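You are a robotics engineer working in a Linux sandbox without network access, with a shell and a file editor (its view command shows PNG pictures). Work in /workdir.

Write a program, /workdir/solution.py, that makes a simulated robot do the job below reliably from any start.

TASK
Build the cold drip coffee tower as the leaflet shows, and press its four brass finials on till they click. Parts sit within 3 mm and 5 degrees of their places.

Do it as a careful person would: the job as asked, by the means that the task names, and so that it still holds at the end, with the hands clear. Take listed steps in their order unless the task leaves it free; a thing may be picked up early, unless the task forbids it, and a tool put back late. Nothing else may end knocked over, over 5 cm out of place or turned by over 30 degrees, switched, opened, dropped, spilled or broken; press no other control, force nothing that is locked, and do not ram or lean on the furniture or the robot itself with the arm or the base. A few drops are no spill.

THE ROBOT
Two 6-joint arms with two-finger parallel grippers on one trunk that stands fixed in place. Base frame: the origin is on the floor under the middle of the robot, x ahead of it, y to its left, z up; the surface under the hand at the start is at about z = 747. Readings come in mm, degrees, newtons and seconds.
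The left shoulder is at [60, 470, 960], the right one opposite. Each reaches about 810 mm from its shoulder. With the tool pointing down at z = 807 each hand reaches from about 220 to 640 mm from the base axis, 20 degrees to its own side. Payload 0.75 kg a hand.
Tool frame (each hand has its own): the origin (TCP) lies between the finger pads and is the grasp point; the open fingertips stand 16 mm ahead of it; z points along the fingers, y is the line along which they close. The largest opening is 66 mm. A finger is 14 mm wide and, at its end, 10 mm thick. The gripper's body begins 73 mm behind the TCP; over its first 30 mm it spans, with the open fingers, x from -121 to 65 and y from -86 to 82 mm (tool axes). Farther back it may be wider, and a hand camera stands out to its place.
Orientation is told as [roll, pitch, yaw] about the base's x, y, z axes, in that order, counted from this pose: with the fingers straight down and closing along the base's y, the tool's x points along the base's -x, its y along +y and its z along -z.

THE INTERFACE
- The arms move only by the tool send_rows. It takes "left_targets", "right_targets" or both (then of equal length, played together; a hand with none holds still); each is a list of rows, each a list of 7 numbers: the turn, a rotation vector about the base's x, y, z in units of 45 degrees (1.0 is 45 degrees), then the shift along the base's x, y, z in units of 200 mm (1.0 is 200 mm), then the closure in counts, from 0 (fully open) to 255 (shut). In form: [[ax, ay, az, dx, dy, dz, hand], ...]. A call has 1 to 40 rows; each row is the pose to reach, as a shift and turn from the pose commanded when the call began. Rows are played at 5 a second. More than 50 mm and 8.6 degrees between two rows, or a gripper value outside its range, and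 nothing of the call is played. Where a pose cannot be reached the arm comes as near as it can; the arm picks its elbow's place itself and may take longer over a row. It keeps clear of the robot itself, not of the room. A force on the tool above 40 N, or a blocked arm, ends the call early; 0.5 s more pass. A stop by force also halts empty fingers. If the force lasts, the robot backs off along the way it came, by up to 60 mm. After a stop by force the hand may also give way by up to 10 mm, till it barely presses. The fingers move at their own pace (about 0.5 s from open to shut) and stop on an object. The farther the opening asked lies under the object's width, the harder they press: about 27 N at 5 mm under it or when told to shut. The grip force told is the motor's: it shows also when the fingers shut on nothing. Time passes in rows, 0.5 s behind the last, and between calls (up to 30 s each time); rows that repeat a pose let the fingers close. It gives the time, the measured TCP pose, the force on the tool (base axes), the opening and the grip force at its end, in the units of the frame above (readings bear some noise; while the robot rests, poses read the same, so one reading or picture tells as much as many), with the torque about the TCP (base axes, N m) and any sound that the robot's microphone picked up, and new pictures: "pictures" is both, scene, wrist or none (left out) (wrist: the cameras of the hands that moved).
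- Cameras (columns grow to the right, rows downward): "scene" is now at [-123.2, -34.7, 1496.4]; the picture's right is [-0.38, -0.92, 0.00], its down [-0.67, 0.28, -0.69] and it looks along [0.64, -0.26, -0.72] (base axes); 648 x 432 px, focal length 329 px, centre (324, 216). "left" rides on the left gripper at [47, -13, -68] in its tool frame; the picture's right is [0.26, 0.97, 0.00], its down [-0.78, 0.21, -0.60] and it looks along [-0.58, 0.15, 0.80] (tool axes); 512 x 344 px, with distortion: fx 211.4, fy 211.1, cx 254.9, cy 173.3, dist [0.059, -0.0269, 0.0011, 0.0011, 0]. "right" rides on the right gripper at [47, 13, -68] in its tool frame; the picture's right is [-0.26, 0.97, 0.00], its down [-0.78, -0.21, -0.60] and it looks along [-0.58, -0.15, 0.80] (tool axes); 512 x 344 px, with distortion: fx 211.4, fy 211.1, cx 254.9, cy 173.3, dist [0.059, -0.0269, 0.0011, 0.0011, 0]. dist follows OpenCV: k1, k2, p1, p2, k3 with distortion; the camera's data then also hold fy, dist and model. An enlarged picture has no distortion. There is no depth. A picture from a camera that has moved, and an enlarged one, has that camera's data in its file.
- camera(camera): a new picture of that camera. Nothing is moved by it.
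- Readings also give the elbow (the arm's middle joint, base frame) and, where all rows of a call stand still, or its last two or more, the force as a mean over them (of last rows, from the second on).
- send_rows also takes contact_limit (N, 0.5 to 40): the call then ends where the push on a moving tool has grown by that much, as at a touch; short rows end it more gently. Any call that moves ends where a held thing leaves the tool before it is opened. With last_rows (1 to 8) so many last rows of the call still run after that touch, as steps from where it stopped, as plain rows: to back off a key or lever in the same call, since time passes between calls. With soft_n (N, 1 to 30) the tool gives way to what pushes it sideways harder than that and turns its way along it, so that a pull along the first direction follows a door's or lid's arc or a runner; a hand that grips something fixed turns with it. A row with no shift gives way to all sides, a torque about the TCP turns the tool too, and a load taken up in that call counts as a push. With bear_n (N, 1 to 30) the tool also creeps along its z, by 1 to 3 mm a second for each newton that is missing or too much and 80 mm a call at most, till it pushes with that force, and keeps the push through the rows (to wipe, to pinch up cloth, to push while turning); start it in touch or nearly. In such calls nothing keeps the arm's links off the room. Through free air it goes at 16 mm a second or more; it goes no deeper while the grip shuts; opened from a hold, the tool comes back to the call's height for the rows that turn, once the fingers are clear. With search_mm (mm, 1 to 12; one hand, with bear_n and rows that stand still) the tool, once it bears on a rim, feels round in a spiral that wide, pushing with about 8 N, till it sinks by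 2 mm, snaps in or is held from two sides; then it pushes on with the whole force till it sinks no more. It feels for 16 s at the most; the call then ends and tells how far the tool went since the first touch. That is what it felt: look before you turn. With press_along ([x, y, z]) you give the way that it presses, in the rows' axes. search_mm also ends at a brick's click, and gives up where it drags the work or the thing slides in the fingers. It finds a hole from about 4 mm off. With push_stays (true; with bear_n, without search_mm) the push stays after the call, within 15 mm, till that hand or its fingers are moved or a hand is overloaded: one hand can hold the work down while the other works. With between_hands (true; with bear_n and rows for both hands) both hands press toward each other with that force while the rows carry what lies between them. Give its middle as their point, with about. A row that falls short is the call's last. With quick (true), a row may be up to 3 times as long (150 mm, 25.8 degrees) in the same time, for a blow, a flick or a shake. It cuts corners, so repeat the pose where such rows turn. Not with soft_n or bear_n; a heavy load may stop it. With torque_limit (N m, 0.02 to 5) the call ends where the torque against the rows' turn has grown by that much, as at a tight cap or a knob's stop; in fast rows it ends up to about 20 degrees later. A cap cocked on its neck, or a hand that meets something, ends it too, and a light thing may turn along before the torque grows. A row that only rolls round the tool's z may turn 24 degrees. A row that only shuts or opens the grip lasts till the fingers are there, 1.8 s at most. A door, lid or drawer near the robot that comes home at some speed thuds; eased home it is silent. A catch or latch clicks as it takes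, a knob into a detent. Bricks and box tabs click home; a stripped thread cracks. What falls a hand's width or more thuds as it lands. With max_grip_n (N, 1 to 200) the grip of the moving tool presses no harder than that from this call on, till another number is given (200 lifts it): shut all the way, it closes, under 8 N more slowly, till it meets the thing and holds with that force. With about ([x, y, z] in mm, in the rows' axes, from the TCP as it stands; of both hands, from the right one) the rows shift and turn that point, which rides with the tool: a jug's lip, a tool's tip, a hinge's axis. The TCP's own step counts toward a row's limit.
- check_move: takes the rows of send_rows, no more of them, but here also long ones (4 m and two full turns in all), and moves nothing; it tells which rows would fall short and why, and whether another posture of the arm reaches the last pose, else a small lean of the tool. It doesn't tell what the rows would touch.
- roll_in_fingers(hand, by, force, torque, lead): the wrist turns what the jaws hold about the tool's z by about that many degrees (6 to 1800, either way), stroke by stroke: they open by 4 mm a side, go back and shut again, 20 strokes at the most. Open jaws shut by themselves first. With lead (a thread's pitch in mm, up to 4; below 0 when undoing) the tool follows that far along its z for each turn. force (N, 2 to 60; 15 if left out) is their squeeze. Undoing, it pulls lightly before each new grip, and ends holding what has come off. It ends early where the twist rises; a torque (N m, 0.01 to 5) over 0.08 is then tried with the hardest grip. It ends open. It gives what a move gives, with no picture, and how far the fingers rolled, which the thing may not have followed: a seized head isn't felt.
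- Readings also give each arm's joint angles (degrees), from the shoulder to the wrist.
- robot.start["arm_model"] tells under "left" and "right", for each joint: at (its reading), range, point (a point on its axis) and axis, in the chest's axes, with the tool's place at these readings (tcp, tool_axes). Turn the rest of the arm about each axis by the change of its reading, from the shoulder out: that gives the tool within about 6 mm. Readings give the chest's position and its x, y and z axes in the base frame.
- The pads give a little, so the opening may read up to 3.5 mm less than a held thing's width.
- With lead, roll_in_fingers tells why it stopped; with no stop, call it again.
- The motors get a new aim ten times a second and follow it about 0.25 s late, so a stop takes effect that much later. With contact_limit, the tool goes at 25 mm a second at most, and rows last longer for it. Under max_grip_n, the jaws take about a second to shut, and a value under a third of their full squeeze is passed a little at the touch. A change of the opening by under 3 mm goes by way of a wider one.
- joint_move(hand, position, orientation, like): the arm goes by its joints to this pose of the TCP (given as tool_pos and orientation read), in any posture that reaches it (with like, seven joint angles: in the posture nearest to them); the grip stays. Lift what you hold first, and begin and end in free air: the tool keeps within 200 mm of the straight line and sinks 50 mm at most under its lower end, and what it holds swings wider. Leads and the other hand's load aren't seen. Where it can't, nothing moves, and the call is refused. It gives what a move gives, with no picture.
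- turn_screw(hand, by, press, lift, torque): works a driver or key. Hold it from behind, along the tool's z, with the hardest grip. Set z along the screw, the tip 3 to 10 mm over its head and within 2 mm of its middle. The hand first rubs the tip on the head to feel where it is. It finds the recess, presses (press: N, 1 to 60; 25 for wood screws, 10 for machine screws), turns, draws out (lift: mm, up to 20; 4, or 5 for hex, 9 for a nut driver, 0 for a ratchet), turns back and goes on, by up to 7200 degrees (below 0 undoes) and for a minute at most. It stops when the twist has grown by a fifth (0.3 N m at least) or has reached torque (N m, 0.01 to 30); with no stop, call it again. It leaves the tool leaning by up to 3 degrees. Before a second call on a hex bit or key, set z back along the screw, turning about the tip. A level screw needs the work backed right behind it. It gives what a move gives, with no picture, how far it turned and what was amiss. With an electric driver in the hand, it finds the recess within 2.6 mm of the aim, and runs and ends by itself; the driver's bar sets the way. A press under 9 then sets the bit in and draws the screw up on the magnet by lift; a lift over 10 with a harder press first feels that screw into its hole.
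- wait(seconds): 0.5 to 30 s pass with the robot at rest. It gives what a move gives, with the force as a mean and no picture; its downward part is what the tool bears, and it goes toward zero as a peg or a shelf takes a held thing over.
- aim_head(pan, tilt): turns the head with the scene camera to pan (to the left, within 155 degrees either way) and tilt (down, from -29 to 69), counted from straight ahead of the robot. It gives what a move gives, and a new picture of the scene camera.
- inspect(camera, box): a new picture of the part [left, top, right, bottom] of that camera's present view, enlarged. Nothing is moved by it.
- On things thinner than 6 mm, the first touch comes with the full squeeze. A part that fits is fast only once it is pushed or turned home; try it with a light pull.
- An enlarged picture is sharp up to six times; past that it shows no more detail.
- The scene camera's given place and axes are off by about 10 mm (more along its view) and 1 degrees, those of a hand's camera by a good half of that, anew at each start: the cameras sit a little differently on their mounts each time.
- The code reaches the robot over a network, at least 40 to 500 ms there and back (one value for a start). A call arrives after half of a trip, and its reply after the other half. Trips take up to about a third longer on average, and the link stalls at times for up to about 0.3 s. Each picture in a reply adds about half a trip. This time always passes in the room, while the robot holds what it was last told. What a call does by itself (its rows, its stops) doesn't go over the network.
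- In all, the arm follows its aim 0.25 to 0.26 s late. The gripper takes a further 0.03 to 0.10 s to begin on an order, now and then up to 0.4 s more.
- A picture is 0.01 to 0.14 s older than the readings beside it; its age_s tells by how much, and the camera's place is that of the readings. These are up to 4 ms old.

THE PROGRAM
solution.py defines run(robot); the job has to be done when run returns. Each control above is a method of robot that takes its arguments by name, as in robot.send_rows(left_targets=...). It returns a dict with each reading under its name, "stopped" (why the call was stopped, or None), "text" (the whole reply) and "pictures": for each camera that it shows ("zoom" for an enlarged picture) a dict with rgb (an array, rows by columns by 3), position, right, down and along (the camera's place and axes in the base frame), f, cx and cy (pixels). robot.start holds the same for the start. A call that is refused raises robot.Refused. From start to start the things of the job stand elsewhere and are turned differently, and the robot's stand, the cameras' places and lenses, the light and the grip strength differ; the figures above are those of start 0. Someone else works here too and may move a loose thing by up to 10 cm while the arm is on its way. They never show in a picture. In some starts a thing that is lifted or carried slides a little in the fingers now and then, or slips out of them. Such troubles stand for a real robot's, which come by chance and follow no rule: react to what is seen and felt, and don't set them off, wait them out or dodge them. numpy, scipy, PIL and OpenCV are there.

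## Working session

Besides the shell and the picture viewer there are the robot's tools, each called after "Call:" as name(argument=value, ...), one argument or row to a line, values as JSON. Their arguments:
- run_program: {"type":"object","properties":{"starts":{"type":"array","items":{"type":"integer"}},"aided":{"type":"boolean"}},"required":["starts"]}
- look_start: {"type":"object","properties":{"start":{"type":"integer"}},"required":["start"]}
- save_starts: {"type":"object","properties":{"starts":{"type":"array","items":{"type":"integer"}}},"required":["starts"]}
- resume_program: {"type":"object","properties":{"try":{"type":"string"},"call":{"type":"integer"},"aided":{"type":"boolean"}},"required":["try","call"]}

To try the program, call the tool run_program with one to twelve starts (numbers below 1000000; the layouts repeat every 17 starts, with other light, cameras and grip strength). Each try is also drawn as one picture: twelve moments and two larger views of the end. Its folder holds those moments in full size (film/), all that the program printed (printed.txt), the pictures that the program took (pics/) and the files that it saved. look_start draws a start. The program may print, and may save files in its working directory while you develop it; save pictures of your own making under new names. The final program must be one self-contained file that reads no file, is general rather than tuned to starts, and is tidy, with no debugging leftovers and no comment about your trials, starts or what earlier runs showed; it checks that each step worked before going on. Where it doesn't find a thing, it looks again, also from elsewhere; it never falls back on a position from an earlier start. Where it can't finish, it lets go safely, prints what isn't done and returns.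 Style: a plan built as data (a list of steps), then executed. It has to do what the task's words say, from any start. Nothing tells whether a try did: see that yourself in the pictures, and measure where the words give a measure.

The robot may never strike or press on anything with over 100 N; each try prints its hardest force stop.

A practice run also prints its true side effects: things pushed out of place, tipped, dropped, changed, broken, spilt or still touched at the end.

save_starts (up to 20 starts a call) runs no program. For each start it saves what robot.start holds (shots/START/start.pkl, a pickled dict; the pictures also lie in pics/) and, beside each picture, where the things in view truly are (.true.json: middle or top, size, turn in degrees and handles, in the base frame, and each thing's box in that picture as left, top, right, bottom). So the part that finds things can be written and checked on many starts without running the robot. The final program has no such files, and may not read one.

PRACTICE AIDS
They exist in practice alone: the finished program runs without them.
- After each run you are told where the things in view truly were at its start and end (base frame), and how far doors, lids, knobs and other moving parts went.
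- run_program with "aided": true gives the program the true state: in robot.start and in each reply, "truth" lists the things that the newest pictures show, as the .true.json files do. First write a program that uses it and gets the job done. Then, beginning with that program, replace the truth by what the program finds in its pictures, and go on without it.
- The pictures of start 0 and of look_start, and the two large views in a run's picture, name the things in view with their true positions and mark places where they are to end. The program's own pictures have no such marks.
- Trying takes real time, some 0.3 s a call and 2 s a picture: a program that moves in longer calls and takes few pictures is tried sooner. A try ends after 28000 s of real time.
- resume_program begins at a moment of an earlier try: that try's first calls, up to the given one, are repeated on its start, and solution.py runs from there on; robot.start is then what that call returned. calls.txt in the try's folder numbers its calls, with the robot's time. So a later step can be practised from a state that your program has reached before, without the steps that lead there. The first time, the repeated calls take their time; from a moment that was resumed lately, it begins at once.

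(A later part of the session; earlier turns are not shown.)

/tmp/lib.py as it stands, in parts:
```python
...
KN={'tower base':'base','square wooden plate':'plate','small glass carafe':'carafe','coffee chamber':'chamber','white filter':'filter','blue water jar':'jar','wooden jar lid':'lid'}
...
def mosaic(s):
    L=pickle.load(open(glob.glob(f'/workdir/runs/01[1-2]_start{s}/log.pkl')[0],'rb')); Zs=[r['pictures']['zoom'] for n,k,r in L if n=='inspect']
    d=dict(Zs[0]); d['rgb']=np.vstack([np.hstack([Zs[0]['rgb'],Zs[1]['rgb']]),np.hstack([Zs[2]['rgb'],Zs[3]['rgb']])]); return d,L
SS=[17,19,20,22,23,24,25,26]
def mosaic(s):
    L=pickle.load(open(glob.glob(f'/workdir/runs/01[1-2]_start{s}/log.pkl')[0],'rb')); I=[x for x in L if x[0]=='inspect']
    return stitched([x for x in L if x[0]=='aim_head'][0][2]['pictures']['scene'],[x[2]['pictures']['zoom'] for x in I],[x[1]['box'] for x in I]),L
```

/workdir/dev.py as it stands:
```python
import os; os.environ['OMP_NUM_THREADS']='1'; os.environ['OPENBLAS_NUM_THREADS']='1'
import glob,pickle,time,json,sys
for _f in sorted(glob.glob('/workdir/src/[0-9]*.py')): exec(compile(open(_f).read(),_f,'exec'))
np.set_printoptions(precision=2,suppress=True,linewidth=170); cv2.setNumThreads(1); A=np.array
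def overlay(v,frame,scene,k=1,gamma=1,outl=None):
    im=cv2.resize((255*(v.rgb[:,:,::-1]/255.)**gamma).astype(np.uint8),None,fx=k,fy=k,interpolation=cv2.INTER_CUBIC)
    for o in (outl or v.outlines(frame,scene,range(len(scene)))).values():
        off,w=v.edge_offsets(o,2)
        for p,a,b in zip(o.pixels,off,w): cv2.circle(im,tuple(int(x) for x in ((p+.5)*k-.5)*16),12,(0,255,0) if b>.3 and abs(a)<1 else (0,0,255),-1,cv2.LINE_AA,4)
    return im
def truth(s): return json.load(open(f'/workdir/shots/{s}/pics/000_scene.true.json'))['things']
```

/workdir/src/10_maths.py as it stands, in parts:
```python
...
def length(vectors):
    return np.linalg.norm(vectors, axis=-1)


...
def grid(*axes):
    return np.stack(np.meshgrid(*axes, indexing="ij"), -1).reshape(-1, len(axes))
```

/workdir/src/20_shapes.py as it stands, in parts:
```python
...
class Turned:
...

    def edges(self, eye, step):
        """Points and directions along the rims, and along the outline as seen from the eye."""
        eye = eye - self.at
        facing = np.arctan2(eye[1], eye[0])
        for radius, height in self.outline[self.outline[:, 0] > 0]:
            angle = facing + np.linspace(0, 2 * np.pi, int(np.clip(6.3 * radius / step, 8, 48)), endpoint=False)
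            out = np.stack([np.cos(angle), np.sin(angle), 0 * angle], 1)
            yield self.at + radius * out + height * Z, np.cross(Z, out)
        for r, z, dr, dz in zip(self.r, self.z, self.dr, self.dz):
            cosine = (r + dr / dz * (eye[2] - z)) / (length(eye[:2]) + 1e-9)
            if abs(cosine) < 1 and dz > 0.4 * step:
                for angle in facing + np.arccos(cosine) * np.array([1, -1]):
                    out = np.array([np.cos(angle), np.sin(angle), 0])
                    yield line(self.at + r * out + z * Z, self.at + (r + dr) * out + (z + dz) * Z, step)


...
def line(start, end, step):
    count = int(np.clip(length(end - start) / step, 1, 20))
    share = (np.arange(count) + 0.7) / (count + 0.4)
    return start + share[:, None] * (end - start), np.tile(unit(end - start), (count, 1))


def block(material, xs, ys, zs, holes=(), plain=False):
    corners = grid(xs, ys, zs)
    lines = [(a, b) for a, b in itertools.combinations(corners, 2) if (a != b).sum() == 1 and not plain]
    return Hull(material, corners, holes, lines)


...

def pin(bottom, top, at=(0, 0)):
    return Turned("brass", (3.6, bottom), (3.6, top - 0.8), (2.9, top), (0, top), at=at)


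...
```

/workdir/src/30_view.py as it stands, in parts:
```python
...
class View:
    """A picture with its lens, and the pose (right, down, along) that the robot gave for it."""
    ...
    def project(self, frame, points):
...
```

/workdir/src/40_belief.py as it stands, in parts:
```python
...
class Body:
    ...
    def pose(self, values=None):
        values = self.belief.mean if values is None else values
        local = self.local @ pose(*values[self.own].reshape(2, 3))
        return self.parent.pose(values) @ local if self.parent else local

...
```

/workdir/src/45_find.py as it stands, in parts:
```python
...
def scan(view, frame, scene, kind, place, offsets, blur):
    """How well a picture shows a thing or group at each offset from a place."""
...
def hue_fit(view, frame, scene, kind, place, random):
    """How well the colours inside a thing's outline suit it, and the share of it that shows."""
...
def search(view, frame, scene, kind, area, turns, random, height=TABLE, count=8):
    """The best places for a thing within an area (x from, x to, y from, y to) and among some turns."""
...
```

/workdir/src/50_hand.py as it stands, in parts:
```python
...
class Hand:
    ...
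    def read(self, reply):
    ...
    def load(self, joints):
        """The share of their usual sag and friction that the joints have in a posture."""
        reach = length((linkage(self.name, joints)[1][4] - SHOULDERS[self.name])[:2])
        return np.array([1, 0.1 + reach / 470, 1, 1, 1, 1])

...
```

```bash
cd /workdir; cat src/30_view.py src/35_arm.py
```

```text
# ---------------------------------------------------------------- pictures

Outline = namedtuple("Outline", "points pixels normals contrast")
Placed = namedtuple("Placed", "solids pose")
CONTRAST_WEIGHTS = np.array([0.5, 1.0, 1.0])


def log_colours(rgb):
    logs = np.log(rgb + np.float32(12))
    return np.stack([logs.mean(-1), logs[..., 0] - logs[..., 1], logs[..., 1] - logs[..., 2]], -1)


def sample(image, pixels):
    flat = pixels.reshape(len(pixels), -1, 2).astype(np.float32)
    values = cv2.remap(image, flat, None, cv2.INTER_LINEAR, borderMode=cv2.BORDER_REPLICATE)
    return values.reshape(pixels.shape[:-1] + image.shape[2:])


def cast(scene, eye, rays):
    """Distance, owner and expected colour of what each ray meets first."""
    depth = np.where(rays[:, 2] < 0, (TABLE - eye[2]) / np.minimum(rays[:, 2], -1e-6), 1e6)
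    ground = eye + depth[:, None] * rays
    on_table = (abs(ground[:, 0] - 520) < 270) & (abs(ground[:, 1]) < 700)
    material, facing, owner = on_table.astype(int), np.ones(len(rays)), np.full(len(rays), -1)
    for number, (solids, frame) in enumerate(scene):
        local_eye, local_rays = carry(inverse(frame), eye), rays @ frame[:3, :3]
        for solid in solids:
            middle = solid.corners.mean(0)
            towards = middle - local_eye
            near = towards @ towards - (local_rays @ towards) ** 2 < length(solid.corners - middle).max() ** 2
            if near.any():
                reach, up = solid.hit(local_eye, local_rays[near])
                first = reach < depth[near]
                which = np.flatnonzero(near)[first]
                depth[which], facing[which] = reach[first], up[first]
                material[which], owner[which] = solid.material, number
    facing = np.maximum(facing, 0)[:, None]
    return depth, owner, PALETTE[material, 0] * facing + PALETTE[material, 1] * (1 - facing)


class View:
    """A picture with its lens, and the pose (right, down, along) that the robot gave for it."""

    def __init__(self, camera, picture):
        self.camera = camera
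        self.given = pose(picture["position"], Rotation.from_matrix(
            np.transpose([picture["right"], picture["down"], picture["along"]])).as_matrix())
        self.focal = np.array([picture["f"], picture.get("fy", picture["f"])])
        self.centre = np.array([picture["cx"], picture["cy"]]) - 0.5
        self.distortion = picture.get("dist")
        self.rgb = cv2.GaussianBlur(picture["rgb"].astype(np.float32), (0, 0), 0.6)
        self.size = np.array(self.rgb.shape[1::-1])
        self.blurred = {}

    def project(self, frame, points):
        local = carry(inverse(frame), points)
        flat = local[..., :2] / np.maximum(local[..., 2:], 1e-3)
        if self.distortion is not None:
            k1, k2, p1, p2 = self.distortion[:4]
            x, y = flat[..., 0], flat[..., 1]
            square = np.minimum(x * x + y * y, 2.6)
            scale = 1 + k1 * square + k2 * square ** 2 + 2 * (p1 * np.clip(y, -2, 2) + p2 * np.clip(x, -2, 2))
            flat = np.stack([x * scale + p2 * square, y * scale + p1 * square], -1)
        return flat * self.focal + self.centre

    def shows(self, pixels, margin=3):
        return ((pixels > margin) & (pixels < self.size - 1 - margin)).all(-1)

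    def colours(self, blur):
        if blur not in self.blurred:
            self.blurred[blur] = cv2.GaussianBlur(log_colours(self.rgb), (0, 0), blur)
        return self.blurred[blur]

    def outlines(self, frame, scene, numbers, spacing=5.0):
        """For some things of a scene: the edges that should show, with the change of colour across each."""
        eye, parts = frame[:3, 3], []
        for number in numbers:
            solids, place = scene[number]
            step = spacing * length(place[:3, 3] - eye) / self.focal[0]
            for solid in solids:
                for points, directions in solid.edges(carry(inverse(place), eye), step):
                    parts.append((carry(place, points), directions @ place[:3, :3].T, np.full(len(points), number)))
        if not parts:
            return {}
        points, directions, owners = map(np.concatenate, zip(*parts))
        pixels = self.project(frame, points)
        inside = self.shows(pixels) & ((points - eye) @ frame[:3, 2] > 15)
        points, directions, owners, pixels = points[inside], directions[inside], owners[inside], pixels[inside]
        distance, rays = length(points - eye), unit(points - eye)
        across = unit(np.cross(rays, directions)) * 1.2 / self.focal[0]
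        normals = unit(self.project(frame, points + 0.01 * directions) - pixels)[:, ::-1] * (1, -1)
        aside = self.project(frame, eye + 100 * (rays + across)) - pixels
        normals *= np.sign((normals * aside).sum(1))[:, None]
        depth, owner, colour = (values.reshape(2, len(points), *values.shape[1:]) for values in
                                cast(scene, eye, unit(np.vstack([rays - across, rays + across]))))
        pixel = distance / self.focal[0]
        slack = np.where(owner == owners, 1.5 + 3 * pixel + np.sqrt(40 * pixel) * (owner[0] != owner[1]), 1 + 3 * pixel)
        contrast = colour[1] - colour[0]
        good = ((depth > distance - slack).all(0) & (owner == owners).any(0)
                & (length(contrast * CONTRAST_WEIGHTS) > 0.1))
        found = {number: good & (owners == number) for number in numbers}
        return {number: Outline(points[mine], pixels[mine], normals[mine], contrast[mine])
                for number, mine in found.items() if mine.sum() >= 5}

    def agreement(self, outline, pixels, blur):
        """From 0 to 1: how well the picture shows an outline at each of several placings (pixels) of it."""
        colours, aside = self.colours(blur), outline.normals * 1.5 * blur
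        change = (sample(colours, pixels + aside) - sample(colours, pixels - aside)) * CONTRAST_WEIGHTS
        return (likeness(change, outline.contrast * CONTRAST_WEIGHTS) * self.shows(pixels, 0)).mean(-1)

    def edge_offsets(self, outline, reach):
        """How far along its normal each edge of an outline truly lies, and how sure that is."""
        steps = np.arange(-reach - 2, reach + 2.1, 0.5)
        across = outline.pixels[:, None] + outline.normals[:, None] * steps[:, None]
        along = (outline.normals[:, ::-1] * (1, -1))[:, None]
        profile = sum(sample(self.rgb, across + k * along) for k in (-1, 0, 1)) / 3
        slope = length(profile[:, 4:-2] - profile[:, 2:-4])
        colours = log_colours(profile)
        change = (colours[:, 7:-1] - colours[:, 1:-7]) * CONTRAST_WEIGHTS
        peak = (slope[:, 1:-1] >= slope[:, 2:]) & (slope[:, 1:-1] > slope[:, :-2])
        merit = peak * np.maximum(likeness(change, (outline.contrast * CONTRAST_WEIGHTS)[:, None]), 0)
        steps = steps[4:-4]
        rows, best = np.arange(len(merit)), (merit * np.exp(-(steps / reach) ** 2)).argmax(1)
        before, at, after = (slope[rows, best + k] for k in range(3))
        fraction = np.clip((before - after) / np.minimum(before - 2 * at + after, -1e-6), -1, 1)
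        return steps[best] + 0.25 * fraction, merit[rows, best]


def likeness(change, expected):
    """Near 1 where a change of colour points the expected way and is at least half as large."""
    along = (change * expected).sum(-1) / length(expected)
    return np.clip(along / (0.5 * length(expected)), -0.3, 1) * np.abs(along) / (length(change) + 1e-6)


# ---------------------------------------------------------------- the arms' geometry

SHOULDERS = {"left": np.array([60.0, 470, 960]), "right": np.array([60.0, -470, 960])}
JOINT_AXES = np.array([Z, Y, Y, X, Y, X])
LINKS = np.array([(0, 0, 0), (59.55, 0, 300), (200, 0, 0), (100, 0, 0), (70, 0, 0), (129.7, 0, 0)])
JOINT_RANGE = np.array([(-170, 170), (-100, 68), (20, 174), (-170, 170), (-100, 120), (-170, 170)])
TOOL_DOWN = np.diag([-1.0, 1, -1])
FLANGE = rotation(-90 * Y) @ TOOL_DOWN
UPPER_ARM, FOREARM, WRIST_TO_TOOL = length(LINKS[1]), 300.0, 199.7
ELBOW_OFFSET = np.degrees(np.arctan2(LINKS[1, 0], LINKS[1, 2]))


def linkage(hand, joints):
    """The tool's pose, and each joint's place and axis."""
    turn, place, places, axes = np.eye(3), SHOULDERS[hand], [], []
    for axis, angle, link in zip(JOINT_AXES, joints - (0, 0, 90, 0, 0, 0), LINKS):
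        turn = turn @ rotation(axis * angle)
        places.append(place)
        axes.append(turn @ axis)
        place = place + turn @ link
    return pose(place, turn @ FLANGE), np.array(places), np.array(axes)


def jacobian(hand, joints):
    """The tool's shift and turn for each degree of each joint."""
    tool, places, axes = linkage(hand, joints)
    return np.hstack([np.radians(np.cross(axes, tool[:3, 3] - places)), axes]).T


def joints_for(hand, tool):
    """The elbow-up joint angles for a pose of the tool, or None if it is out of reach."""
    wrist = carry(tool, -WRIST_TO_TOOL * Z) - SHOULDERS[hand]
    span = length(wrist)
    if not 100 < span < UPPER_ARM + FOREARM:
        return None
    lift = np.degrees(np.arccos((UPPER_ARM ** 2 + span ** 2 - FOREARM ** 2) / (2 * UPPER_ARM * span)))
    bend = np.degrees(np.arccos((UPPER_ARM ** 2 + FOREARM ** 2 - span ** 2) / (2 * UPPER_ARM * FOREARM)))
    waist, elbow = bearing(wrist), 180 - bend + ELBOW_OFFSET
    shoulder = 90 - bearing((length(wrist[:2]), wrist[2])) - lift - ELBOW_OFFSET
    rest = (rotation(waist * Z) @ rotation((shoulder + elbow - 90) * Y)).T @ tool[:3, :3] @ FLANGE.T
    side = 1 if rest[2, 0] < 0 else -1
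    return np.array([waist, shoulder, elbow, bearing(side * np.array([-rest[2, 0], rest[1, 0]])),
                     side * np.degrees(np.arccos(np.clip(rest[0, 0], -1, 1))),
                     bearing(side * np.array([rest[0, 2], rest[0, 1]]))])


def attitude(heading, tilt):
    """The tool leaning out from straight down toward a heading, with its fingers closing level."""
    return rotation(heading * Z) @ rotation(-tilt * Y) @ TOOL_DOWN
```

```bash
cd /workdir; cat src/40_belief.py src/45_find.py
```

```text
# ---------------------------------------------------------------- what is believed about the world

class Belief:
    """One joint Gaussian over the small corrections of all cameras, arms and things."""

    def __init__(self):
        self.mean, self.covariance = np.zeros(0), np.zeros((0, 0))

    def add(self, spread):
        own = len(self.mean) + np.arange(len(spread))
        self.mean, self.covariance = np.pad(self.mean, (0, len(own))), np.pad(self.covariance, (0, len(own)))
        self.loosen(own, spread)
        return own

    def loosen(self, own, spread):
        self.covariance[own, own] += np.square(spread)

    def fade(self, own, share, spread):
        """Keeps only a share of what is known about some corrections, whose natural spread is given."""
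        self.mean[own] *= share
        self.covariance[own] *= share
        self.covariance[:, own] *= share
        self.loosen(own, np.sqrt(1 - share ** 2) * np.asarray(spread))

    def slopes(self, body, other):
        """How the pose of a body, as seen from another and in its own axes, changes with the corrections."""
        def relative(values):
            return inverse(other.pose(values)) @ body.pose(values)

        back, slopes = inverse(relative(self.mean)), np.zeros((6, len(self.mean)))
        for index in set(body.corrections) | set(other.corrections):
            values = self.mean.copy()
            values[index] += 1e-3
            change = back @ relative(values)
            slopes[:, index] = np.r_[change[:3, 3], np.degrees(change[[2, 0, 1], [1, 2, 0]])] / 1e-3
        return slopes

    def learn(self, slopes, spread, information, pull):
        gain = self.covariance @ slopes.T @ np.linalg.inv(np.eye(6) + information @ spread)
        self.mean = self.mean + gain @ pull
        self.covariance = self.covariance - gain @ information @ slopes @ self.covariance
        self.covariance = (self.covariance + self.covariance.T) / 2


class Body:
    """Something whose pose, counted from a parent (or the room), is known up to a small correction."""

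    def __init__(self, belief, local, spread, parent=None):
        self.belief, self.local, self.parent = belief, local, parent
        self.own = belief.add(spread)

    @property
    def corrections(self):
        return [*self.own, *(self.parent.corrections if self.parent else ())]

    def pose(self, values=None):
        values = self.belief.mean if values is None else values
        local = self.local @ pose(*values[self.own].reshape(2, 3))
        return self.parent.pose(values) @ local if self.parent else local

    def put(self, local, spread, parent=None):
        self.local, self.parent = local, parent
        self.belief.fade(self.own, 0, spread)


class Thing(Body):
    def __init__(self, belief, kind, local, spread, parent=None):
        super().__init__(belief, local, spread, parent)
        self.kind, self.solids = kind, SHAPES[kind]


def displaced(view, frame, place, points, offsets):
    """The pixels of a thing's points for each of some small shifts and turns in its own axes."""
    local = carry(inverse(place), points)
    local = local + offsets[:, None, :3] + np.cross(np.radians(offsets[:, None, 3:]), local)
    return view.project(inverse(place) @ frame, local)


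def pixel_slopes(view, frame, place, outline):
    return np.moveaxis(displaced(view, frame, place, outline.points, np.eye(6) / 100) - outline.pixels, 0, -1) * 100


def rough_match(view, frame, place, outline, spread, random):
    """The most likely offset of a thing, by drawing offsets within their spread from coarse to fine."""
    outline = Outline(*(values[::1 + len(values) // 70] for values in outline))
    slopes, root = pixel_slopes(view, frame, place, outline), np.linalg.cholesky(spread)
    _, gains, axes = np.linalg.svd(slopes.reshape(-1, 6) @ root / np.sqrt(len(slopes)), full_matrices=False)
    if gains[0] < 0.8:
        return np.zeros(6)
    best, width = np.zeros((1, 6)), np.full(6, 1.5)
    for blur in [blur for blur in (8, 4, 2, 1) if blur == 1 or blur < gains[0] / 2]:
        for _ in range(2):
            count = int(np.clip(60 * np.prod(np.maximum(gains * width / blur, 1)), 150, 3000))
            draws = np.vstack([best, best[random.integers(len(best), size=count)]
                               + random.normal(size=(count, 6)) * width * (gains > 0.3 * blur)])
            pixels = displaced(view, frame, place, outline.points, draws @ axes @ root.T)
            merit = view.agreement(outline, pixels, blur) - 0.006 * (draws ** 2).sum(1)
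            best, width = draws[np.argsort(-merit)[:12]], np.minimum(width, 1.3 * blur / gains)
    return root @ axes.T @ best[0]


def match(view, frame, scene, number, spread, random):
    """Fits one thing of a scene to a picture. Gives the quality, information and pull, or None if it is hidden."""
    solids, start = scene[number]
    scene, offset = list(scene), np.zeros(6)
    for reach in (None, 3.5, 2.0):
        place = start @ pose(*offset.reshape(2, 3))
        scene[number] = Placed(solids, place)
        outline = view.outlines(frame, scene, [number]).get(number)
        if outline is None or len(outline.points) < 8:
            return None
        if reach is None:
            offset = rough_match(view, frame, place, outline, spread, random)
            continue
        slopes = np.einsum("nk,nki->ni", outline.normals, pixel_slopes(view, frame, place, outline))
        gaps, sureness = view.edge_offsets(outline, reach)
        noise = np.hypot(0.35, 0.12 * view.focal[0] / length(outline.points - frame[:3, 3]))
        gaps, misfit = gaps + slopes @ offset, gaps
        for tolerance in (reach, 0.5 * reach, 0.3 * reach):
            weights = sureness / (1 + (misfit / np.maximum(tolerance, noise)) ** 2) ** 2
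            weights = weights / noise ** 2 * min(1.0, 40 / len(weights))
            information, pull = slopes.T @ (slopes * weights[:, None]), slopes.T @ (weights * gaps)
            offset = spread @ np.linalg.solve(np.eye(6) + information @ spread, pull)
            misfit = gaps - slopes @ offset
    return (sureness * np.exp(-0.5 * (misfit / (0.4 + noise)) ** 2)).mean(), information, pull


# ---------------------------------------------------------------- finding things

TABLE_HUE = np.array([-0.14, 0.10])
Find = namedtuple("Find", "merit pose")


def members(kind, place):
    return [(name, place @ pose(at)) for name, at in GROUPS.get(kind, [(kind, (0, 0, 0))])]


def scan(view, frame, scene, kind, place, offsets, blur):
    """How well a picture shows a thing or group at each offset from a place."""
    group = [Placed(SHAPES[name], at) for name, at in members(kind, place)]
    outlines = view.outlines(frame, scene + group, range(len(scene), len(scene) + len(group)), 3 + 2 * blur)
    if not outlines:
        return np.zeros(len(offsets))
    outline = Outline(*(np.concatenate(values) for values in zip(*outlines.values())))
    outline = Outline(*(values[::1 + int(len(values) * blur / 250)] for values in outline))
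    return view.agreement(outline, displaced(view, frame, place, outline.points, offsets), blur)


def hue_fit(view, frame, scene, kind, place, random):
    """How well the colours inside a thing's outline suit it, and the share of it that shows."""
    group = [Placed(SHAPES[name], at) for name, at in members(kind, place)]
    corners = np.vstack([carry(inverse(place) @ at, solid.corners) for solids, at in group for solid in solids])
    points = carry(place, random.uniform(corners.min(0), corners.max(0), (300, 3)))
    rays, pixels = unit(points - frame[:3, 3]), view.project(frame, points)
    _, owner, colour = cast(scene + group, frame[:3, 3], rays)
    shown = (owner >= len(scene)) & view.shows(pixels)
    if not shown.any():
        return 0.0, 0.0
    misfit = length(sample(view.colours(1), pixels[shown])[:, 1:] - TABLE_HUE - colour[shown, 1:])
    allowed = 0.06 + 0.25 * length(colour[shown, 1:])
    return np.exp(-0.5 * (misfit / allowed) ** 2).mean(), shown.sum() / (cast(group, frame[:3, 3], rays)[1] >= 0).sum()


def search(view, frame, scene, kind, area, turns, random, height=TABLE, count=8):
    """The best places for a thing within an area (x from, x to, y from, y to) and among some turns."""
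    distance = length(frame[:3, 3] - (np.mean(area[:2]), np.mean(area[2:]), height))
    size = max(length(solid.corners[:, :2]).max() for solid in SHAPES[kind])
    blur = int(np.clip(2 ** np.round(np.log2(size * view.focal[0] / distance / 15)), 2, 8))
    step, cell = 1.5 * blur * distance / view.focal[0], distance / 7
    offsets = grid(*[np.arange(-cell / 2, cell / 2, step)] * 2, *[[0]] * 4)
    finds = []
    for x, y in grid(*(np.arange(low + cell / 2, high + cell / 2, cell) for low, high in (area[:2], area[2:]))):
        for turn in turns:
            place = pose((x, y, height), turn)
            local = np.hstack([offsets[:, :3] @ place[:3, :3], offsets[:, 3:]])
            merits = scan(view, frame, [], kind, place, local, blur)
            for _ in range(2):
                best = merits.argmax()
                finds.append(Find(merits[best], shifted(place, offsets[best, :3])))
                merits[length(offsets - offsets[best]) < size] = -1
    results = []
    for _, place in distinct(finds, size)[:count]:
        for level in (blur, blur / 2, 1):
            span = np.linspace(-1, 1, 7) * step * level / blur
            near = grid(span, span, [0], [0], [0], 1.5 * np.degrees(span / size) if len(turns) > 1 else [0])
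            merits = scan(view, frame, scene, kind, place, np.hstack([near[:, :3] @ place[:3, :3],
                                                                      near[:, 3:] @ place[:3, :3]]), max(level, 1))
            place = moved(place, near[merits.argmax()])
        fit, shown = hue_fit(view, frame, scene, kind, place, random)
        results.append(Find(merits.max() * np.sqrt(fit * min(1, 1.5 * shown)), place))
    return distinct(results, size)


def distinct(finds, gap):
    kept = []
    for find in sorted(finds, key=lambda find: -find.merit)[:200]:
        if all(length(find.pose[:3, 3] - other.pose[:3, 3]) > gap for other in kept):
            kept.append(find)
    return kept


def stitched(overview, tiles, boxes):
    """One picture from four enlarged quarters, each brought to the brightness of the overview."""
    parts = [tile["rgb"] * np.float32(overview["rgb"][top:bottom, left:right].mean() / tile["rgb"].mean())
             for tile, (left, top, right, bottom) in zip(tiles, boxes)]
    return {**tiles[0], "rgb": np.vstack([np.hstack(parts[:2]), np.hstack(parts[2:])])}
```

```bash
cd /workdir; cat src/50_hand.py exp/e8.py
```

```text
# ---------------------------------------------------------------- moving a hand

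ARM_SPREAD = [1.0, 0.4, 0.4, 2.8, 2.0, 3.0, 5.0, 4.0, 2.0]
WOBBLE = [0.35, 0.35, 0.35, 0.08, 0.08, 0.08]
STIFFNESS = np.radians([55.0, 110, 210, 10, 37, 10])
FULL_OPENING = 66.0


class Setback(Exception):
    """A step did not go as planned."""


class Hand:
    """An arm as the belief sees it (joint offsets, a shifted shoulder, a local wobble), and how to steer it."""

    def __init__(self, name, world):
        self.name, self.world, self.belief = name, world, world.belief
        self.own = self.belief.add(ARM_SPREAD + WOBBLE)
        self.corrections = list(self.own)
        self.joints = None
        self.read(world.robot.start)
        self.command = linkage(name, self.joints)[0]
        self.closure = 0
        # How far the command must lead each joint to move it backward, and forward.
        self.leads = np.array([[-0.17, -2.3, -0.8, -0.17, -0.4, -0.17], [0.17, -0.05, -0.1, 0.17, 0.05, 0.17]])

    def read(self, reply):
        joints = np.array(reply[self.name + "_joint angles"])[[0, 1, 3, 4, 5, 6]]
        joints = joints * ((-1, 1, 1, -1, 1, -1) if self.name == "left" else 1)
        turn = Rotation.from_euler("xyz", reply[self.name + "_orientation"], degrees=True).as_matrix() @ TOOL_DOWN
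        gap = difference(pose(reply[self.name + "_tool_pos"], turn), linkage(self.name, joints)[0])
        slopes = jacobian(self.name, joints)
        joints = joints + np.linalg.solve(slopes.T @ slopes + 0.3 * np.eye(6), slopes.T @ gap)
        if self.joints is not None:
            self.belief.fade(self.own[9:], np.exp(-length(joints - self.joints) / 25), WOBBLE)
        self.joints, self.opening = joints, reply[self.name + "_grip_width"]
        self.force = np.array(reply[self.name + "_contact_force"])

    def pose(self, values=None, joints=None):
        values = (self.belief.mean if values is None else values)[self.own]
        tool = linkage(self.name, (self.joints if joints is None else joints) + values[:6])[0]
        return shifted(tool, values[6:9]) @ pose(values[9:12], values[12:])

    def joints_at(self, tool):
        """What the joints read when the tool truly has a pose; None if it can't have it."""
        values = self.belief.mean[self.own]
        joints = joints_for(self.name, shifted(tool @ inverse(pose(values[9:12], values[12:])), -values[6:9]))
        return None if joints is None else joints - values[:6]

    def load(self, joints):
        """The share of their usual sag and friction that the joints have in a posture."""
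        reach = length((linkage(self.name, joints)[1][4] - SHOULDERS[self.name])[:2])
        return np.array([1, 0.1 + reach / 470, 1, 1, 1, 1])

    def aim(self, joints, way):
        """The joint command that ends at some joints, for joints going backward (-1), nowhere (0) or forward (1)."""
        return joints + (self.leads[0] * (1 - way) + self.leads[1] * (1 + way)) / 2 * self.load(joints)

    def send(self, commands, **options):
        """Plays joint commands, split so that no row is too long."""
        poses = [self.command]
        for command in commands:
            last, step = poses[-1], difference(linkage(self.name, command)[0], poses[-1])
            count = int(max(length(step[:3]) / 45, length(step[3:]) / 8)) + 1
            poses += [moved(last, step * (row + 1) / count) for row in range(count)]
        for first in range(1, len(poses), 40):
            steps = [difference(goal, self.command) for goal in poses[first:first + 40]]
            reply = self.play(steps, **options)
            self.command = moved(self.command, steps[-1])
            if reply["stopped"]:
                self.command = linkage(self.name, self.aim(self.joints, np.zeros(6)))[0]
                raise Setback(f"the {self.name} arm was stopped: {reply['stopped']}")
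        return reply

    def play(self, steps, **options):
        rows = [[*(step[3:] / 45).tolist(), *(step[:3] / 200).tolist(), self.closure] for step in steps]
        return self.world.call("send_rows", **{self.name + "_targets": rows}, **options)

    def follow(self, path, free=True):
        """Goes through postures; in free air it learns the joints' friction from where it ends."""
        ways = np.diff([self.joints, *path], axis=0)
        ways = np.sign(ways) * (abs(ways) * length(jacobian(self.name, path[-1]).T) > 0.15)
        commands = [self.aim(joints, way) for joints, way in zip(path, ways)]
        reply = self.send(commands + commands[-1:])
        if free:
            miss = np.clip(path[-1] - self.joints, -0.5, 0.5) / self.load(path[-1])
            self.leads += 0.4 * miss * (np.array([ways[-1] < 0, ways[-1] > 0]) + 0.3 * np.array([ways[-1] > 0, ways[-1] < 0]))
        return reply

    def glide(self, goal, speed=60, free=True):
        """Takes the tool straight to a pose, at a speed in mm a second."""
        start = self.pose()
        step = difference(goal, start)
        count = int(max(length(step[:3]), 4 * length(step[3:])) / speed * 5) + 1
        path = [self.joints_at(moved(start, step * (row + 1) / count)) for row in range(count)]
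        if any(joints is None for joints in path):
            raise Setback(f"the {self.name} arm can't reach that far")
        return self.follow(path, free)

    def settle(self, goal, point=(0, 0, 0), across=0.6, upward=1.5, tries=8):
        """Nudges the tool till a point that rides with it is where it would be with the tool at a goal."""
        for _ in range(tries):
            miss = carry(goal, point) - carry(self.pose(), point)
            if length(miss[:2]) < across and abs(miss[2]) < upward and length(difference(goal, self.pose())[3:]) < 1:
                break
            self.glide(goal)

    def relax(self):
        """Lets the arm stay where it is, pushing on nothing."""
        self.send([self.aim(self.joints, np.zeros(6))])

    def open_to(self, opening):
        self.closure = int(np.clip(round(255 * (1 - opening / FULL_OPENING)), 0, 255))
        return self.play([np.zeros(6)] * 3)

    def jump(self, joints):
        """Goes by the joints through free air, which also makes the commanded pose known exactly."""
        command = linkage(self.name, self.aim(joints, np.zeros(6)))[0]
        like = np.insert(joints * ((-1, 1, 1, -1, 1, -1) if self.name == "left" else 1), 2, 0)
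        self.world.call("joint_move", hand=self.name, position=command[:3, 3].tolist(), like=like.tolist(),
                        orientation=Rotation.from_matrix(command[:3, :3] @ TOOL_DOWN).as_euler("xyz", True).tolist())
        self.command = command


import pickle
class W:
    def __init__(s,robot):
        s.robot=robot; s.belief=Belief(); s.log=[]; s.hands={h:Hand(h,s) for h in HANDS}
    def call(s,name,**k):
        r=getattr(s.robot,name)(**k); s.log.append((name,k,r))
        if 'left_tool_pos' in r:
            for h in s.hands.values(): h.read(r)
        return r
def run(robot):
    np.set_printoptions(precision=1,suppress=True,linewidth=160)
    w=W(robot)
    for h,a in w.hands.items():
        a.glide(shifted(a.pose(),Z*max(10,1010-a.pose()[2,3])),150,False)
        a.jump(joints_for(h,pose([230,500*(1 if h=='left' else -1),1030],attitude(0,0))))
    d=w.call('aim_head',pan=-6,tilt=49)['pictures']['scene']
    k=round(d['f']*216/950)
    for j in (0,1):
        for i in (0,1): w.call('inspect',camera='scene',box=[324+(i-1)*3*k,216+(j-1)*2*k,324+i*3*k,216+j*2*k])
    out=[]
    for h,a in w.hands.items():
        home=a.joints.copy()
        for P,t in (([400,130 if h=='left' else -170,980],10),([430,90 if h=='left' else -100,970],40)):
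            P=np.array(P,float); G=pose(P,attitude(bearing(P-SHOULDERS[h]),t)); g=a.joints_at(G)
            a.follow(list(np.linspace(a.joints,g,10)[1:])); w.call('camera',camera=h)
        for i in range(3):
            G=shifted(G,[4,-3,5*(-1)**i]); n=len(w.log); a.settle(G); out.append(len(w.log)-n)
        a.follow(list(np.linspace(a.joints,home,10)[1:]))
    print(out); pickle.dump(w.log,open('log.pkl','wb'))
```

View /workdir/pics/a23.png

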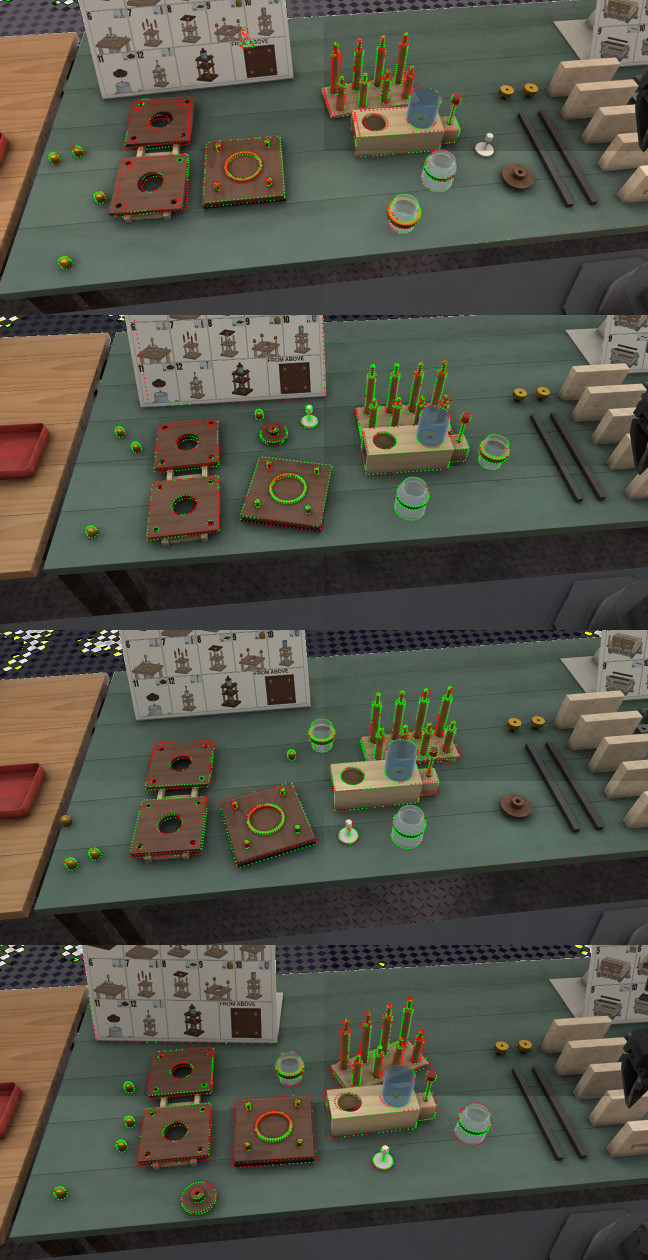

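```bash
cd /workdir; cat > /tmp/b.py <<'E'
exec(open('/tmp/lib.py').read())
for s in range(17):
    T=truth(s); o=[]
    for t in T:
        k=KN.get(t['name'],t['name'])
        if 'pillar' in k: continue
        o.append(f"{k[:4]}({t['centre'][0]:.0f},{t['centre'][1]:.0f})")
    P=np.array([t['centre'][:2] for t in T if 'pillar' in t['name']])
    print(s,' '.join(o),'rack',P.mean(0).round())
E
python3 /tmp/b.py; python3 - <<'E'
import json
print(json.dumps(json.load(open('/workdir/shots/0/pics/000_scene.true.json')))[:1500])
E
```

```text
0 base(418,-111) plat(385,72) plat(545,78) cara(298,-554) cham(592,-178) filt(325,-326) jar(454,-379) lid(471,-534) rack [ 588. -380.]
1 base(477,60) plat(480,244) plat(639,263) cara(506,-397) cham(719,-269) filt(360,-86) jar(463,-193) lid(642,-365) rack [ 617. -182.]
2 base(436,-54) plat(385,179) plat(545,191) cara(447,-457) cham(582,13) filt(358,-225) jar(479,-307) lid(369,-341) rack [ 681. -248.]
3 base(430,-30) plat(374,247) plat(532,226) cara(349,-341) cham(302,24) filt(487,105) jar(510,-306) lid(383,-174) rack [ 713. -178.]
4 base(488,68) plat(367,279) plat(526,260) cara(353,-375) cham(611,-332) filt(536,-102) jar(417,-235) lid(316,-86) rack [ 638. -161.]
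5 base(424,63) plat(408,306) plat(568,310) cara(311,-323) cham(555,-319) filt(347,-242) jar(444,-206) lid(316,-139) rack [ 616. -127.]
6 base(459,74) plat(440,244) plat(600,239) cara(400,-289) cham(305,-197) filt(461,-404) jar(509,-276) lid(384,-441) rack [ 639. -204.]
7 base(431,-8) plat(408,184) plat(568,192) cara(380,-236) cham(465,-416) filt(625,-64) jar(505,-296) lid(590,15) rack [ 609. -270.]
8 base(444,68) plat(452,250) plat(612,246) cara(390,-196) cham(638,-59) filt(400,-85) jar(503,-198) lid(430,-421) rack [ 622. -252.]
9 base(432,21) plat(438,208) plat(598,210) cara(392,-363) cham(559,-20) filt(343,-180) jar(451,-221) lid(297,157) rack [ 590. -219.]
10 base(444,-13) plat(392,227) plat(552,224) cara(327,-254) cham(531,-371) filt(400,-395) jar(453,-238) lid(325,-137) rack [ 644. -150.]
11 base(474,4) plat(394,259) plat(550,223) cara(421,-426) cham(700,-171) filt(335,-115) jar(460,-246) lid(655,-387) rack [ 580. -215.]
12 base(423,17) plat(432,245) plat(587,206) cara(349,-298) cham(556,61) filt(563,-28) jar(460,-295) lid(410,-427) rack [ 620. -228.]
13 base(467,-13) plat(445,179) plat(605,187) cara(400,-283) cham(646,-112) filt(352,-387) jar(505,-296) lid(431,-476) rack [ 633. -310.]
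14 base(425,-40) plat(377,182) plat(537,184) cara(713,-284) cham(576,-49) filt(568,-447) jar(460,-291) lid(340,-255) rack [ 580. -290.]
15 base(474,-47) plat(396,142) plat(556,137) cara(567,-496) cham(692,-203) filt(323,-385) jar(405,-315) lid(297,-39) rack [ 580. -308.]
16 base(538,1) plat(386,236) plat(544,212) cara(298,-372) cham(567,-367) filt(467,-384) jar(386,-251) lid(344,-64) rack [ 644. -210.]
{"time_s": 0.0, "things": [{"name": "tower base", "centre": [418.0, -111.0, 765.0], "size": [150.0, 150.0, 36.0], "yaw": 102.0, "tilt": 0, "foot_top_z": [747.0, 783.0], "box": [239, 236, 314, 302]}, {"name": "long pillar", "centre": [614.0, -304.0, 823.0], "size": [19.0, 19.0, 132.0], "yaw": -90.0, "tilt": 0, "foot_top_z": [757.0, 889.0], "box": [311, 168, 318, 203]}, {"name": "short pillar", "centre": [562.0, -305.0, 799.0], "size": [19.0, 19.0, 85.0], "yaw": -90.0, "tilt": 0, "foot_top_z": [757.0, 842.0], "box": [318, 191, 324, 214]}, {"name": "long pillar", "centre": [614.0, -354.0, 823.0], "size": [19.0, 19.0, 132.0], "yaw": -90.0, "tilt": 0, "foot_top_z": [757.0, 889.0], "box": [326, 164, 332, 199]}, {"name": "short pillar", "centre": [562.0, -355.0, 799.0], "size": [19.0, 19.0, 85.0], "yaw": -90.0, "tilt": 0, "foot_top_z": [757.0, 842.0], "box": [333, 187, 339, 209]}, {"name": "long pillar", "centre": [614.0, -404.0, 823.0], "size": [19.0, 19.0, 132.0], "yaw": -90.0, "tilt": 0, "foot_top_z": [757.0, 889.0], "box": [340, 160, 347, 195]}, {"name": "short pillar", "centre": [562.0, -405.0, 799.0], "size": [19.0, 19.0, 85.0], "yaw": -90.0, "tilt": 0, "foot_top_z": [757.0, 842.0], "box": [347, 182, 354, 205]}, {"name": "long pillar", "centre": [615.0, -454.0, 823.0], "size": [19.0, 19.0, 132.0], "yaw": -90.0, "tilt": 0, "foot_top_z": [757.0, 889.0], "box": [353, 162, 360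, 191]}, {"name": "short pillar", "centre": [563.0, -455.0, 799.0], "size": [19.0, 19.0, 85.0], "yaw": -90
```

Call:
save_starts(
  starts=[17,19,20,22,23,24,25,26],
)

```text
shots/17: start.pkl, pics/000_scene.true.json, pics/000_right.true.json, pics/000_left.true.json
shots/19: start.pkl, pics/000_scene.true.json, pics/000_right.true.json, pics/000_left.true.json
shots/20: start.pkl, pics/000_scene.true.json, pics/000_right.true.json, pics/000_left.true.json
shots/22: start.pkl, pics/000_scene.true.json, pics/000_right.true.json, pics/000_left.true.json
shots/23: start.pkl, pics/000_scene.true.json, pics/000_right.true.json, pics/000_left.true.json
shots/24: start.pkl, pics/000_scene.true.json, pics/000_right.true.json, pics/000_left.true.json
shots/25: start.pkl, pics/000_scene.true.json, pics/000_right.true.json, pics/000_left.true.json
shots/26: start.pkl, pics/000_scene.true.json, pics/000_right.true.json, pics/000_left.true.json
```

```bash
cd /workdir; cat > /tmp/b.py <<'E'
exec(open('/tmp/lib.py').read())
for s in SS:
    T=truth(s); o=[]
    d,L=mosaic(s); v=View('scene',d); fr=v.given
    for t in T:
        k=KN.get(t['name'],t['name'])
        if 'pillar' in k or k in('jar','base'): continue
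        p=pose([*t['centre'][:2],t['foot_top_z'][0]],[0,0,t['yaw']])
        off=grid(np.arange(-40,41,1.5),np.arange(-40,41,1.5),[0],[0],[0],[0])
        m=scan(v,fr,[],k,p,off,1); b=m.argmax(); q=p@pose(off[b,:3])
        m2=scan(v,fr,[],k,q,off[:1]*0,2)
        o.append(f"{k[:4]}({t['centre'][0]:.0f},{t['centre'][1]:.0f}) d{(q-p)[:2,3].round()} {m[b]:.2f}/{m2[0]:.2f} h{hue_fit(v,fr,[],k,q,rg)[0]:.2f}")
    print(s,' '.join(o))
E
python3 /tmp/b.py
```

```text
17 plat(385,72) d[-27.  17.] 0.65/0.76 h0.93 plat(545,78) d[-30.  18.] 0.73/0.81 h0.93 cara(298,-554) d[-17.  19.] 0.93/0.94 h0.78 cham(592,-178) d[-29.  21.] 0.92/0.88 h0.71 filt(325,-326) d[-21.  17.] 0.99/0.99 h0.89 lid(471,-534) d[-23.  26.] 0.83/0.80 h0.82
19 plat(385,179) d[-7. -7.] 0.63/0.78 h0.91 plat(545,191) d[-11.  -9.] 0.73/0.82 h0.91 cara(447,-457) d[-8.  5.] 0.91/0.92 h0.78 cham(582,13) d[-11.  -3.] 0.76/0.72 h0.70 filt(358,-225) d[-6.  2.] 0.98/0.98 h0.92 lid(369,-341) d[-7.  5.] 0.83/0.80 h0.88
20 plat(373,247) d[ 6. -6.] 0.69/0.73 h0.91 plat(532,226) d[ 6. -7.] 0.67/0.73 h0.88 cara(350,-341) d[ 5. -9.] 0.94/0.94 h0.83 cham(302,24) d[ 6. -5.] 0.85/0.80 h0.76 filt(487,105) d[ 8. -6.] 0.98/0.94 h0.91 lid(383,-174) d[ 5. -7.] 0.84/0.82 h0.87
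22 plat(408,306) d[-16.  -5.] 0.63/0.71 h0.96 plat(568,310) d[-17.  -5.] 0.66/0.70 h0.94 cara(311,-323) d[-8. -3.] 0.90/0.89 h0.87 cham(555,-319) d[-9. -3.] 0.89/0.85 h0.75 filt(347,-242) d[-9. -4.] 0.97/0.97 h0.96 lid(316,-139) d[-10.  -2.] 0.80/0.75 h0.91
23 plat(440,244) d[21. 17.] 0.48/0.63 h0.92 plat(600,239) d[28. 23.] 0.46/0.58 h0.87 cara(400,-289) d[27. -0.] 0.92/0.92 h0.89 cham(305,-197) d[21.  1.] 0.90/0.88 h0.71 filt(461,-404) d[32. -2.] 0.95/0.93 h0.93 lid(384,-441) d[26. -3.] 0.80/0.81 h0.86
24 plat(408,184) d[29. 10.] 0.60/0.70 h0.96 plat(568,192) d[35. 10.] 0.66/0.73 h0.94 cara(380,-236) d[25.  4.] 0.94/0.94 h0.92 cham(465,-416) d[23.  2.] 0.93/0.90 h0.74 filt(625,-64) d[35.  4.] 0.97/0.91 h0.98 lid(590,15) d[32.  6.] 0.85/0.84 h0.84
25 plat(452,250) d[-22. -26.] 0.59/0.69 h0.95 plat(612,246) d[-27. -29.] 0.62/0.69 h0.91 cara(390,-196) d[-17. -22.] 0.96/0.94 h0.90 cham(638,-59) d[-25. -22.] 0.92/0.90 h0.68 filt(400,-85) d[-18. -22.] 0.98/0.98 h0.96 lid(430,-421) d[-18. -23.] 0.85/0.83 h0.84
26 plat(438,208) d[8. 1.] 0.55/0.69 h0.94 plat(598,210) d[3. 3.] 0.62/0.72 h0.94 cara(392,-364) d[ 7. 19.] 0.83/0.88 h0.91 cham(559,-20) d[3. 8.] 0.91/0.88 h0.69 filt(343,-180) d[ 9. 13.] 0.98/0.98 h0.97 lid(297,157) d[10.  4.] 0.73/0.76 h0.86
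```

```bash
cd /workdir; cat > /tmp/b.py <<'E'
exec(open('/tmp/lib.py').read())
AR=(230,800,-660,560)
for s,k in ((23,'filter'),(23,'lid'),(25,'lid'),(20,'carafe')):
    d,L=mosaic(s); v=View('scene',d); fr=v.given
    F=search(v,fr,[],k,AR,[0*Z],rg,count=9)
    print(s,k,[(round(float(f.merit),2),*f.pose[:2,3].round().tolist()) for f in F[:4]])
    t=[t for t in truth(s) if KN.get(t['name'])==k][0]; print(t['centre'], v.project(fr,A(t['centre'])), v.size)
E
python3 /tmp/b.py
```

```text
23 filter [(0.92, 494.0, -407.0), (0.36, 908.0, 82.0), (0.29, 841.0, 436.0), (0.09, 426.0, 319.0)]
[461.0, -404.0, 770.0] [981.12 439.18] [1296  864]
23 lid [(0.78, 410.0, -444.0), (0.25, 681.0, 308.0), (0.24, 509.0, 309.0), (0.21, 431.0, 37.0)]
[384.0, -441.0, 760.0] [1042.84  503.93] [1296  864]
25 lid [(0.79, 411.0, -444.0), (0.27, 629.0, 261.0), (0.26, 474.0, 268.0), (0.19, 629.0, 169.0)]
[430.0, -421.0, 760.0] [1001.65  467.84] [1296  864]
20 carafe [(0.89, 356.0, -349.0), (0.12, 915.0, 242.0), (0.1, 742.0, 288.0), (0.09, 923.0, 162.0)]
[350.0, -341.0, 779.0] [956.85 529.82] [1296  864]
```

```bash
cd /workdir
python3 - <<'E'
import re
p='/workdir/src/20_shapes.py'; s=open(p).read()
s=s.replace('''    def edges(self, eye, step):
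        """Points and directions along the rims, and along the outline as seen from the eye."""''','''    def distance(self, points):
        """Roughly how far points are outside the solid, taken as a stack of cylinders."""
        radius, height = length(points[:, :2] - self.at[:2])[:, None], points[:, 2:]
        gaps = np.maximum(radius - self.r - np.maximum(self.dr, 0), np.maximum(self.z - height, height - self.z - self.dz))
        return np.where(self.dz > 0.1, gaps, np.inf).min(1)

    def edges(self, eye, step):
        """Points and directions along the rims, and along the outline as seen from the eye."""''')
s=s.replace('''    def edges(self, eye, step):
        return [line(start, end, step) for start, end in self.lines]
''','''    def distance(self, points):
        gaps = (points @ self.planes[:, :3].T + self.planes[:, 3]).max(1)
        for x, y, radius in self.holes:
            gaps = np.maximum(gaps, radius - length(points[:, :2] - (x, y)))
        return gaps

    def edges(self, eye, step):
        return [line(start, end, step) for start, end in self.lines]
''')
s=s.replace('''def pin(bottom, top''','''def housing(hand):
    """The gripper behind its fingers: the rail, the wrist, the camera in use and the bracket opposite."""
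    aside = -13 if hand == "left" else 13
    return [block("black", *sides, plain=True) for sides in (
        ((-20, 20), (-86, 86), (-100, -73)), ((-35, 35), (-45, 45), (-215, -100)),
        ((30, 65), (aside - 12, aside + 12), (-95, -66)), ((-121, -20), (-25, 25), (-125, -73)))]


def pin(bottom, top''')
open(p,'w').write(s)
E
ls runs/011_start23 runs/011_start23/film | head -40; sed -n 1,12p runs/011_start23/calls.txt | cut -c1-200
```

```text
runs/011_start23:
calls.txt
film
film.png
log.pkl
pics
printed.txt
solution.py

runs/011_start23/film:
00_0s.png
01_7s.png
02_9s.png
03_9s.png
04_15s.png
05_21s.png
06_30s.png
07_37s.png
08_43s.png
09_43s.png
10_49s.png
11_49s.png
1 1.6 s send_rows
2 3.9 s joint_move
3 5.0 s send_rows
4 7.0 s joint_move
5 8.6 s aim_head
6 9.1 s inspect
7 9.5 s inspect
8 9.9 s inspect
9 10.3 s inspect
10 14.5 s send_rows
11 14.8 s camera
12 17.7 s send_rows
```

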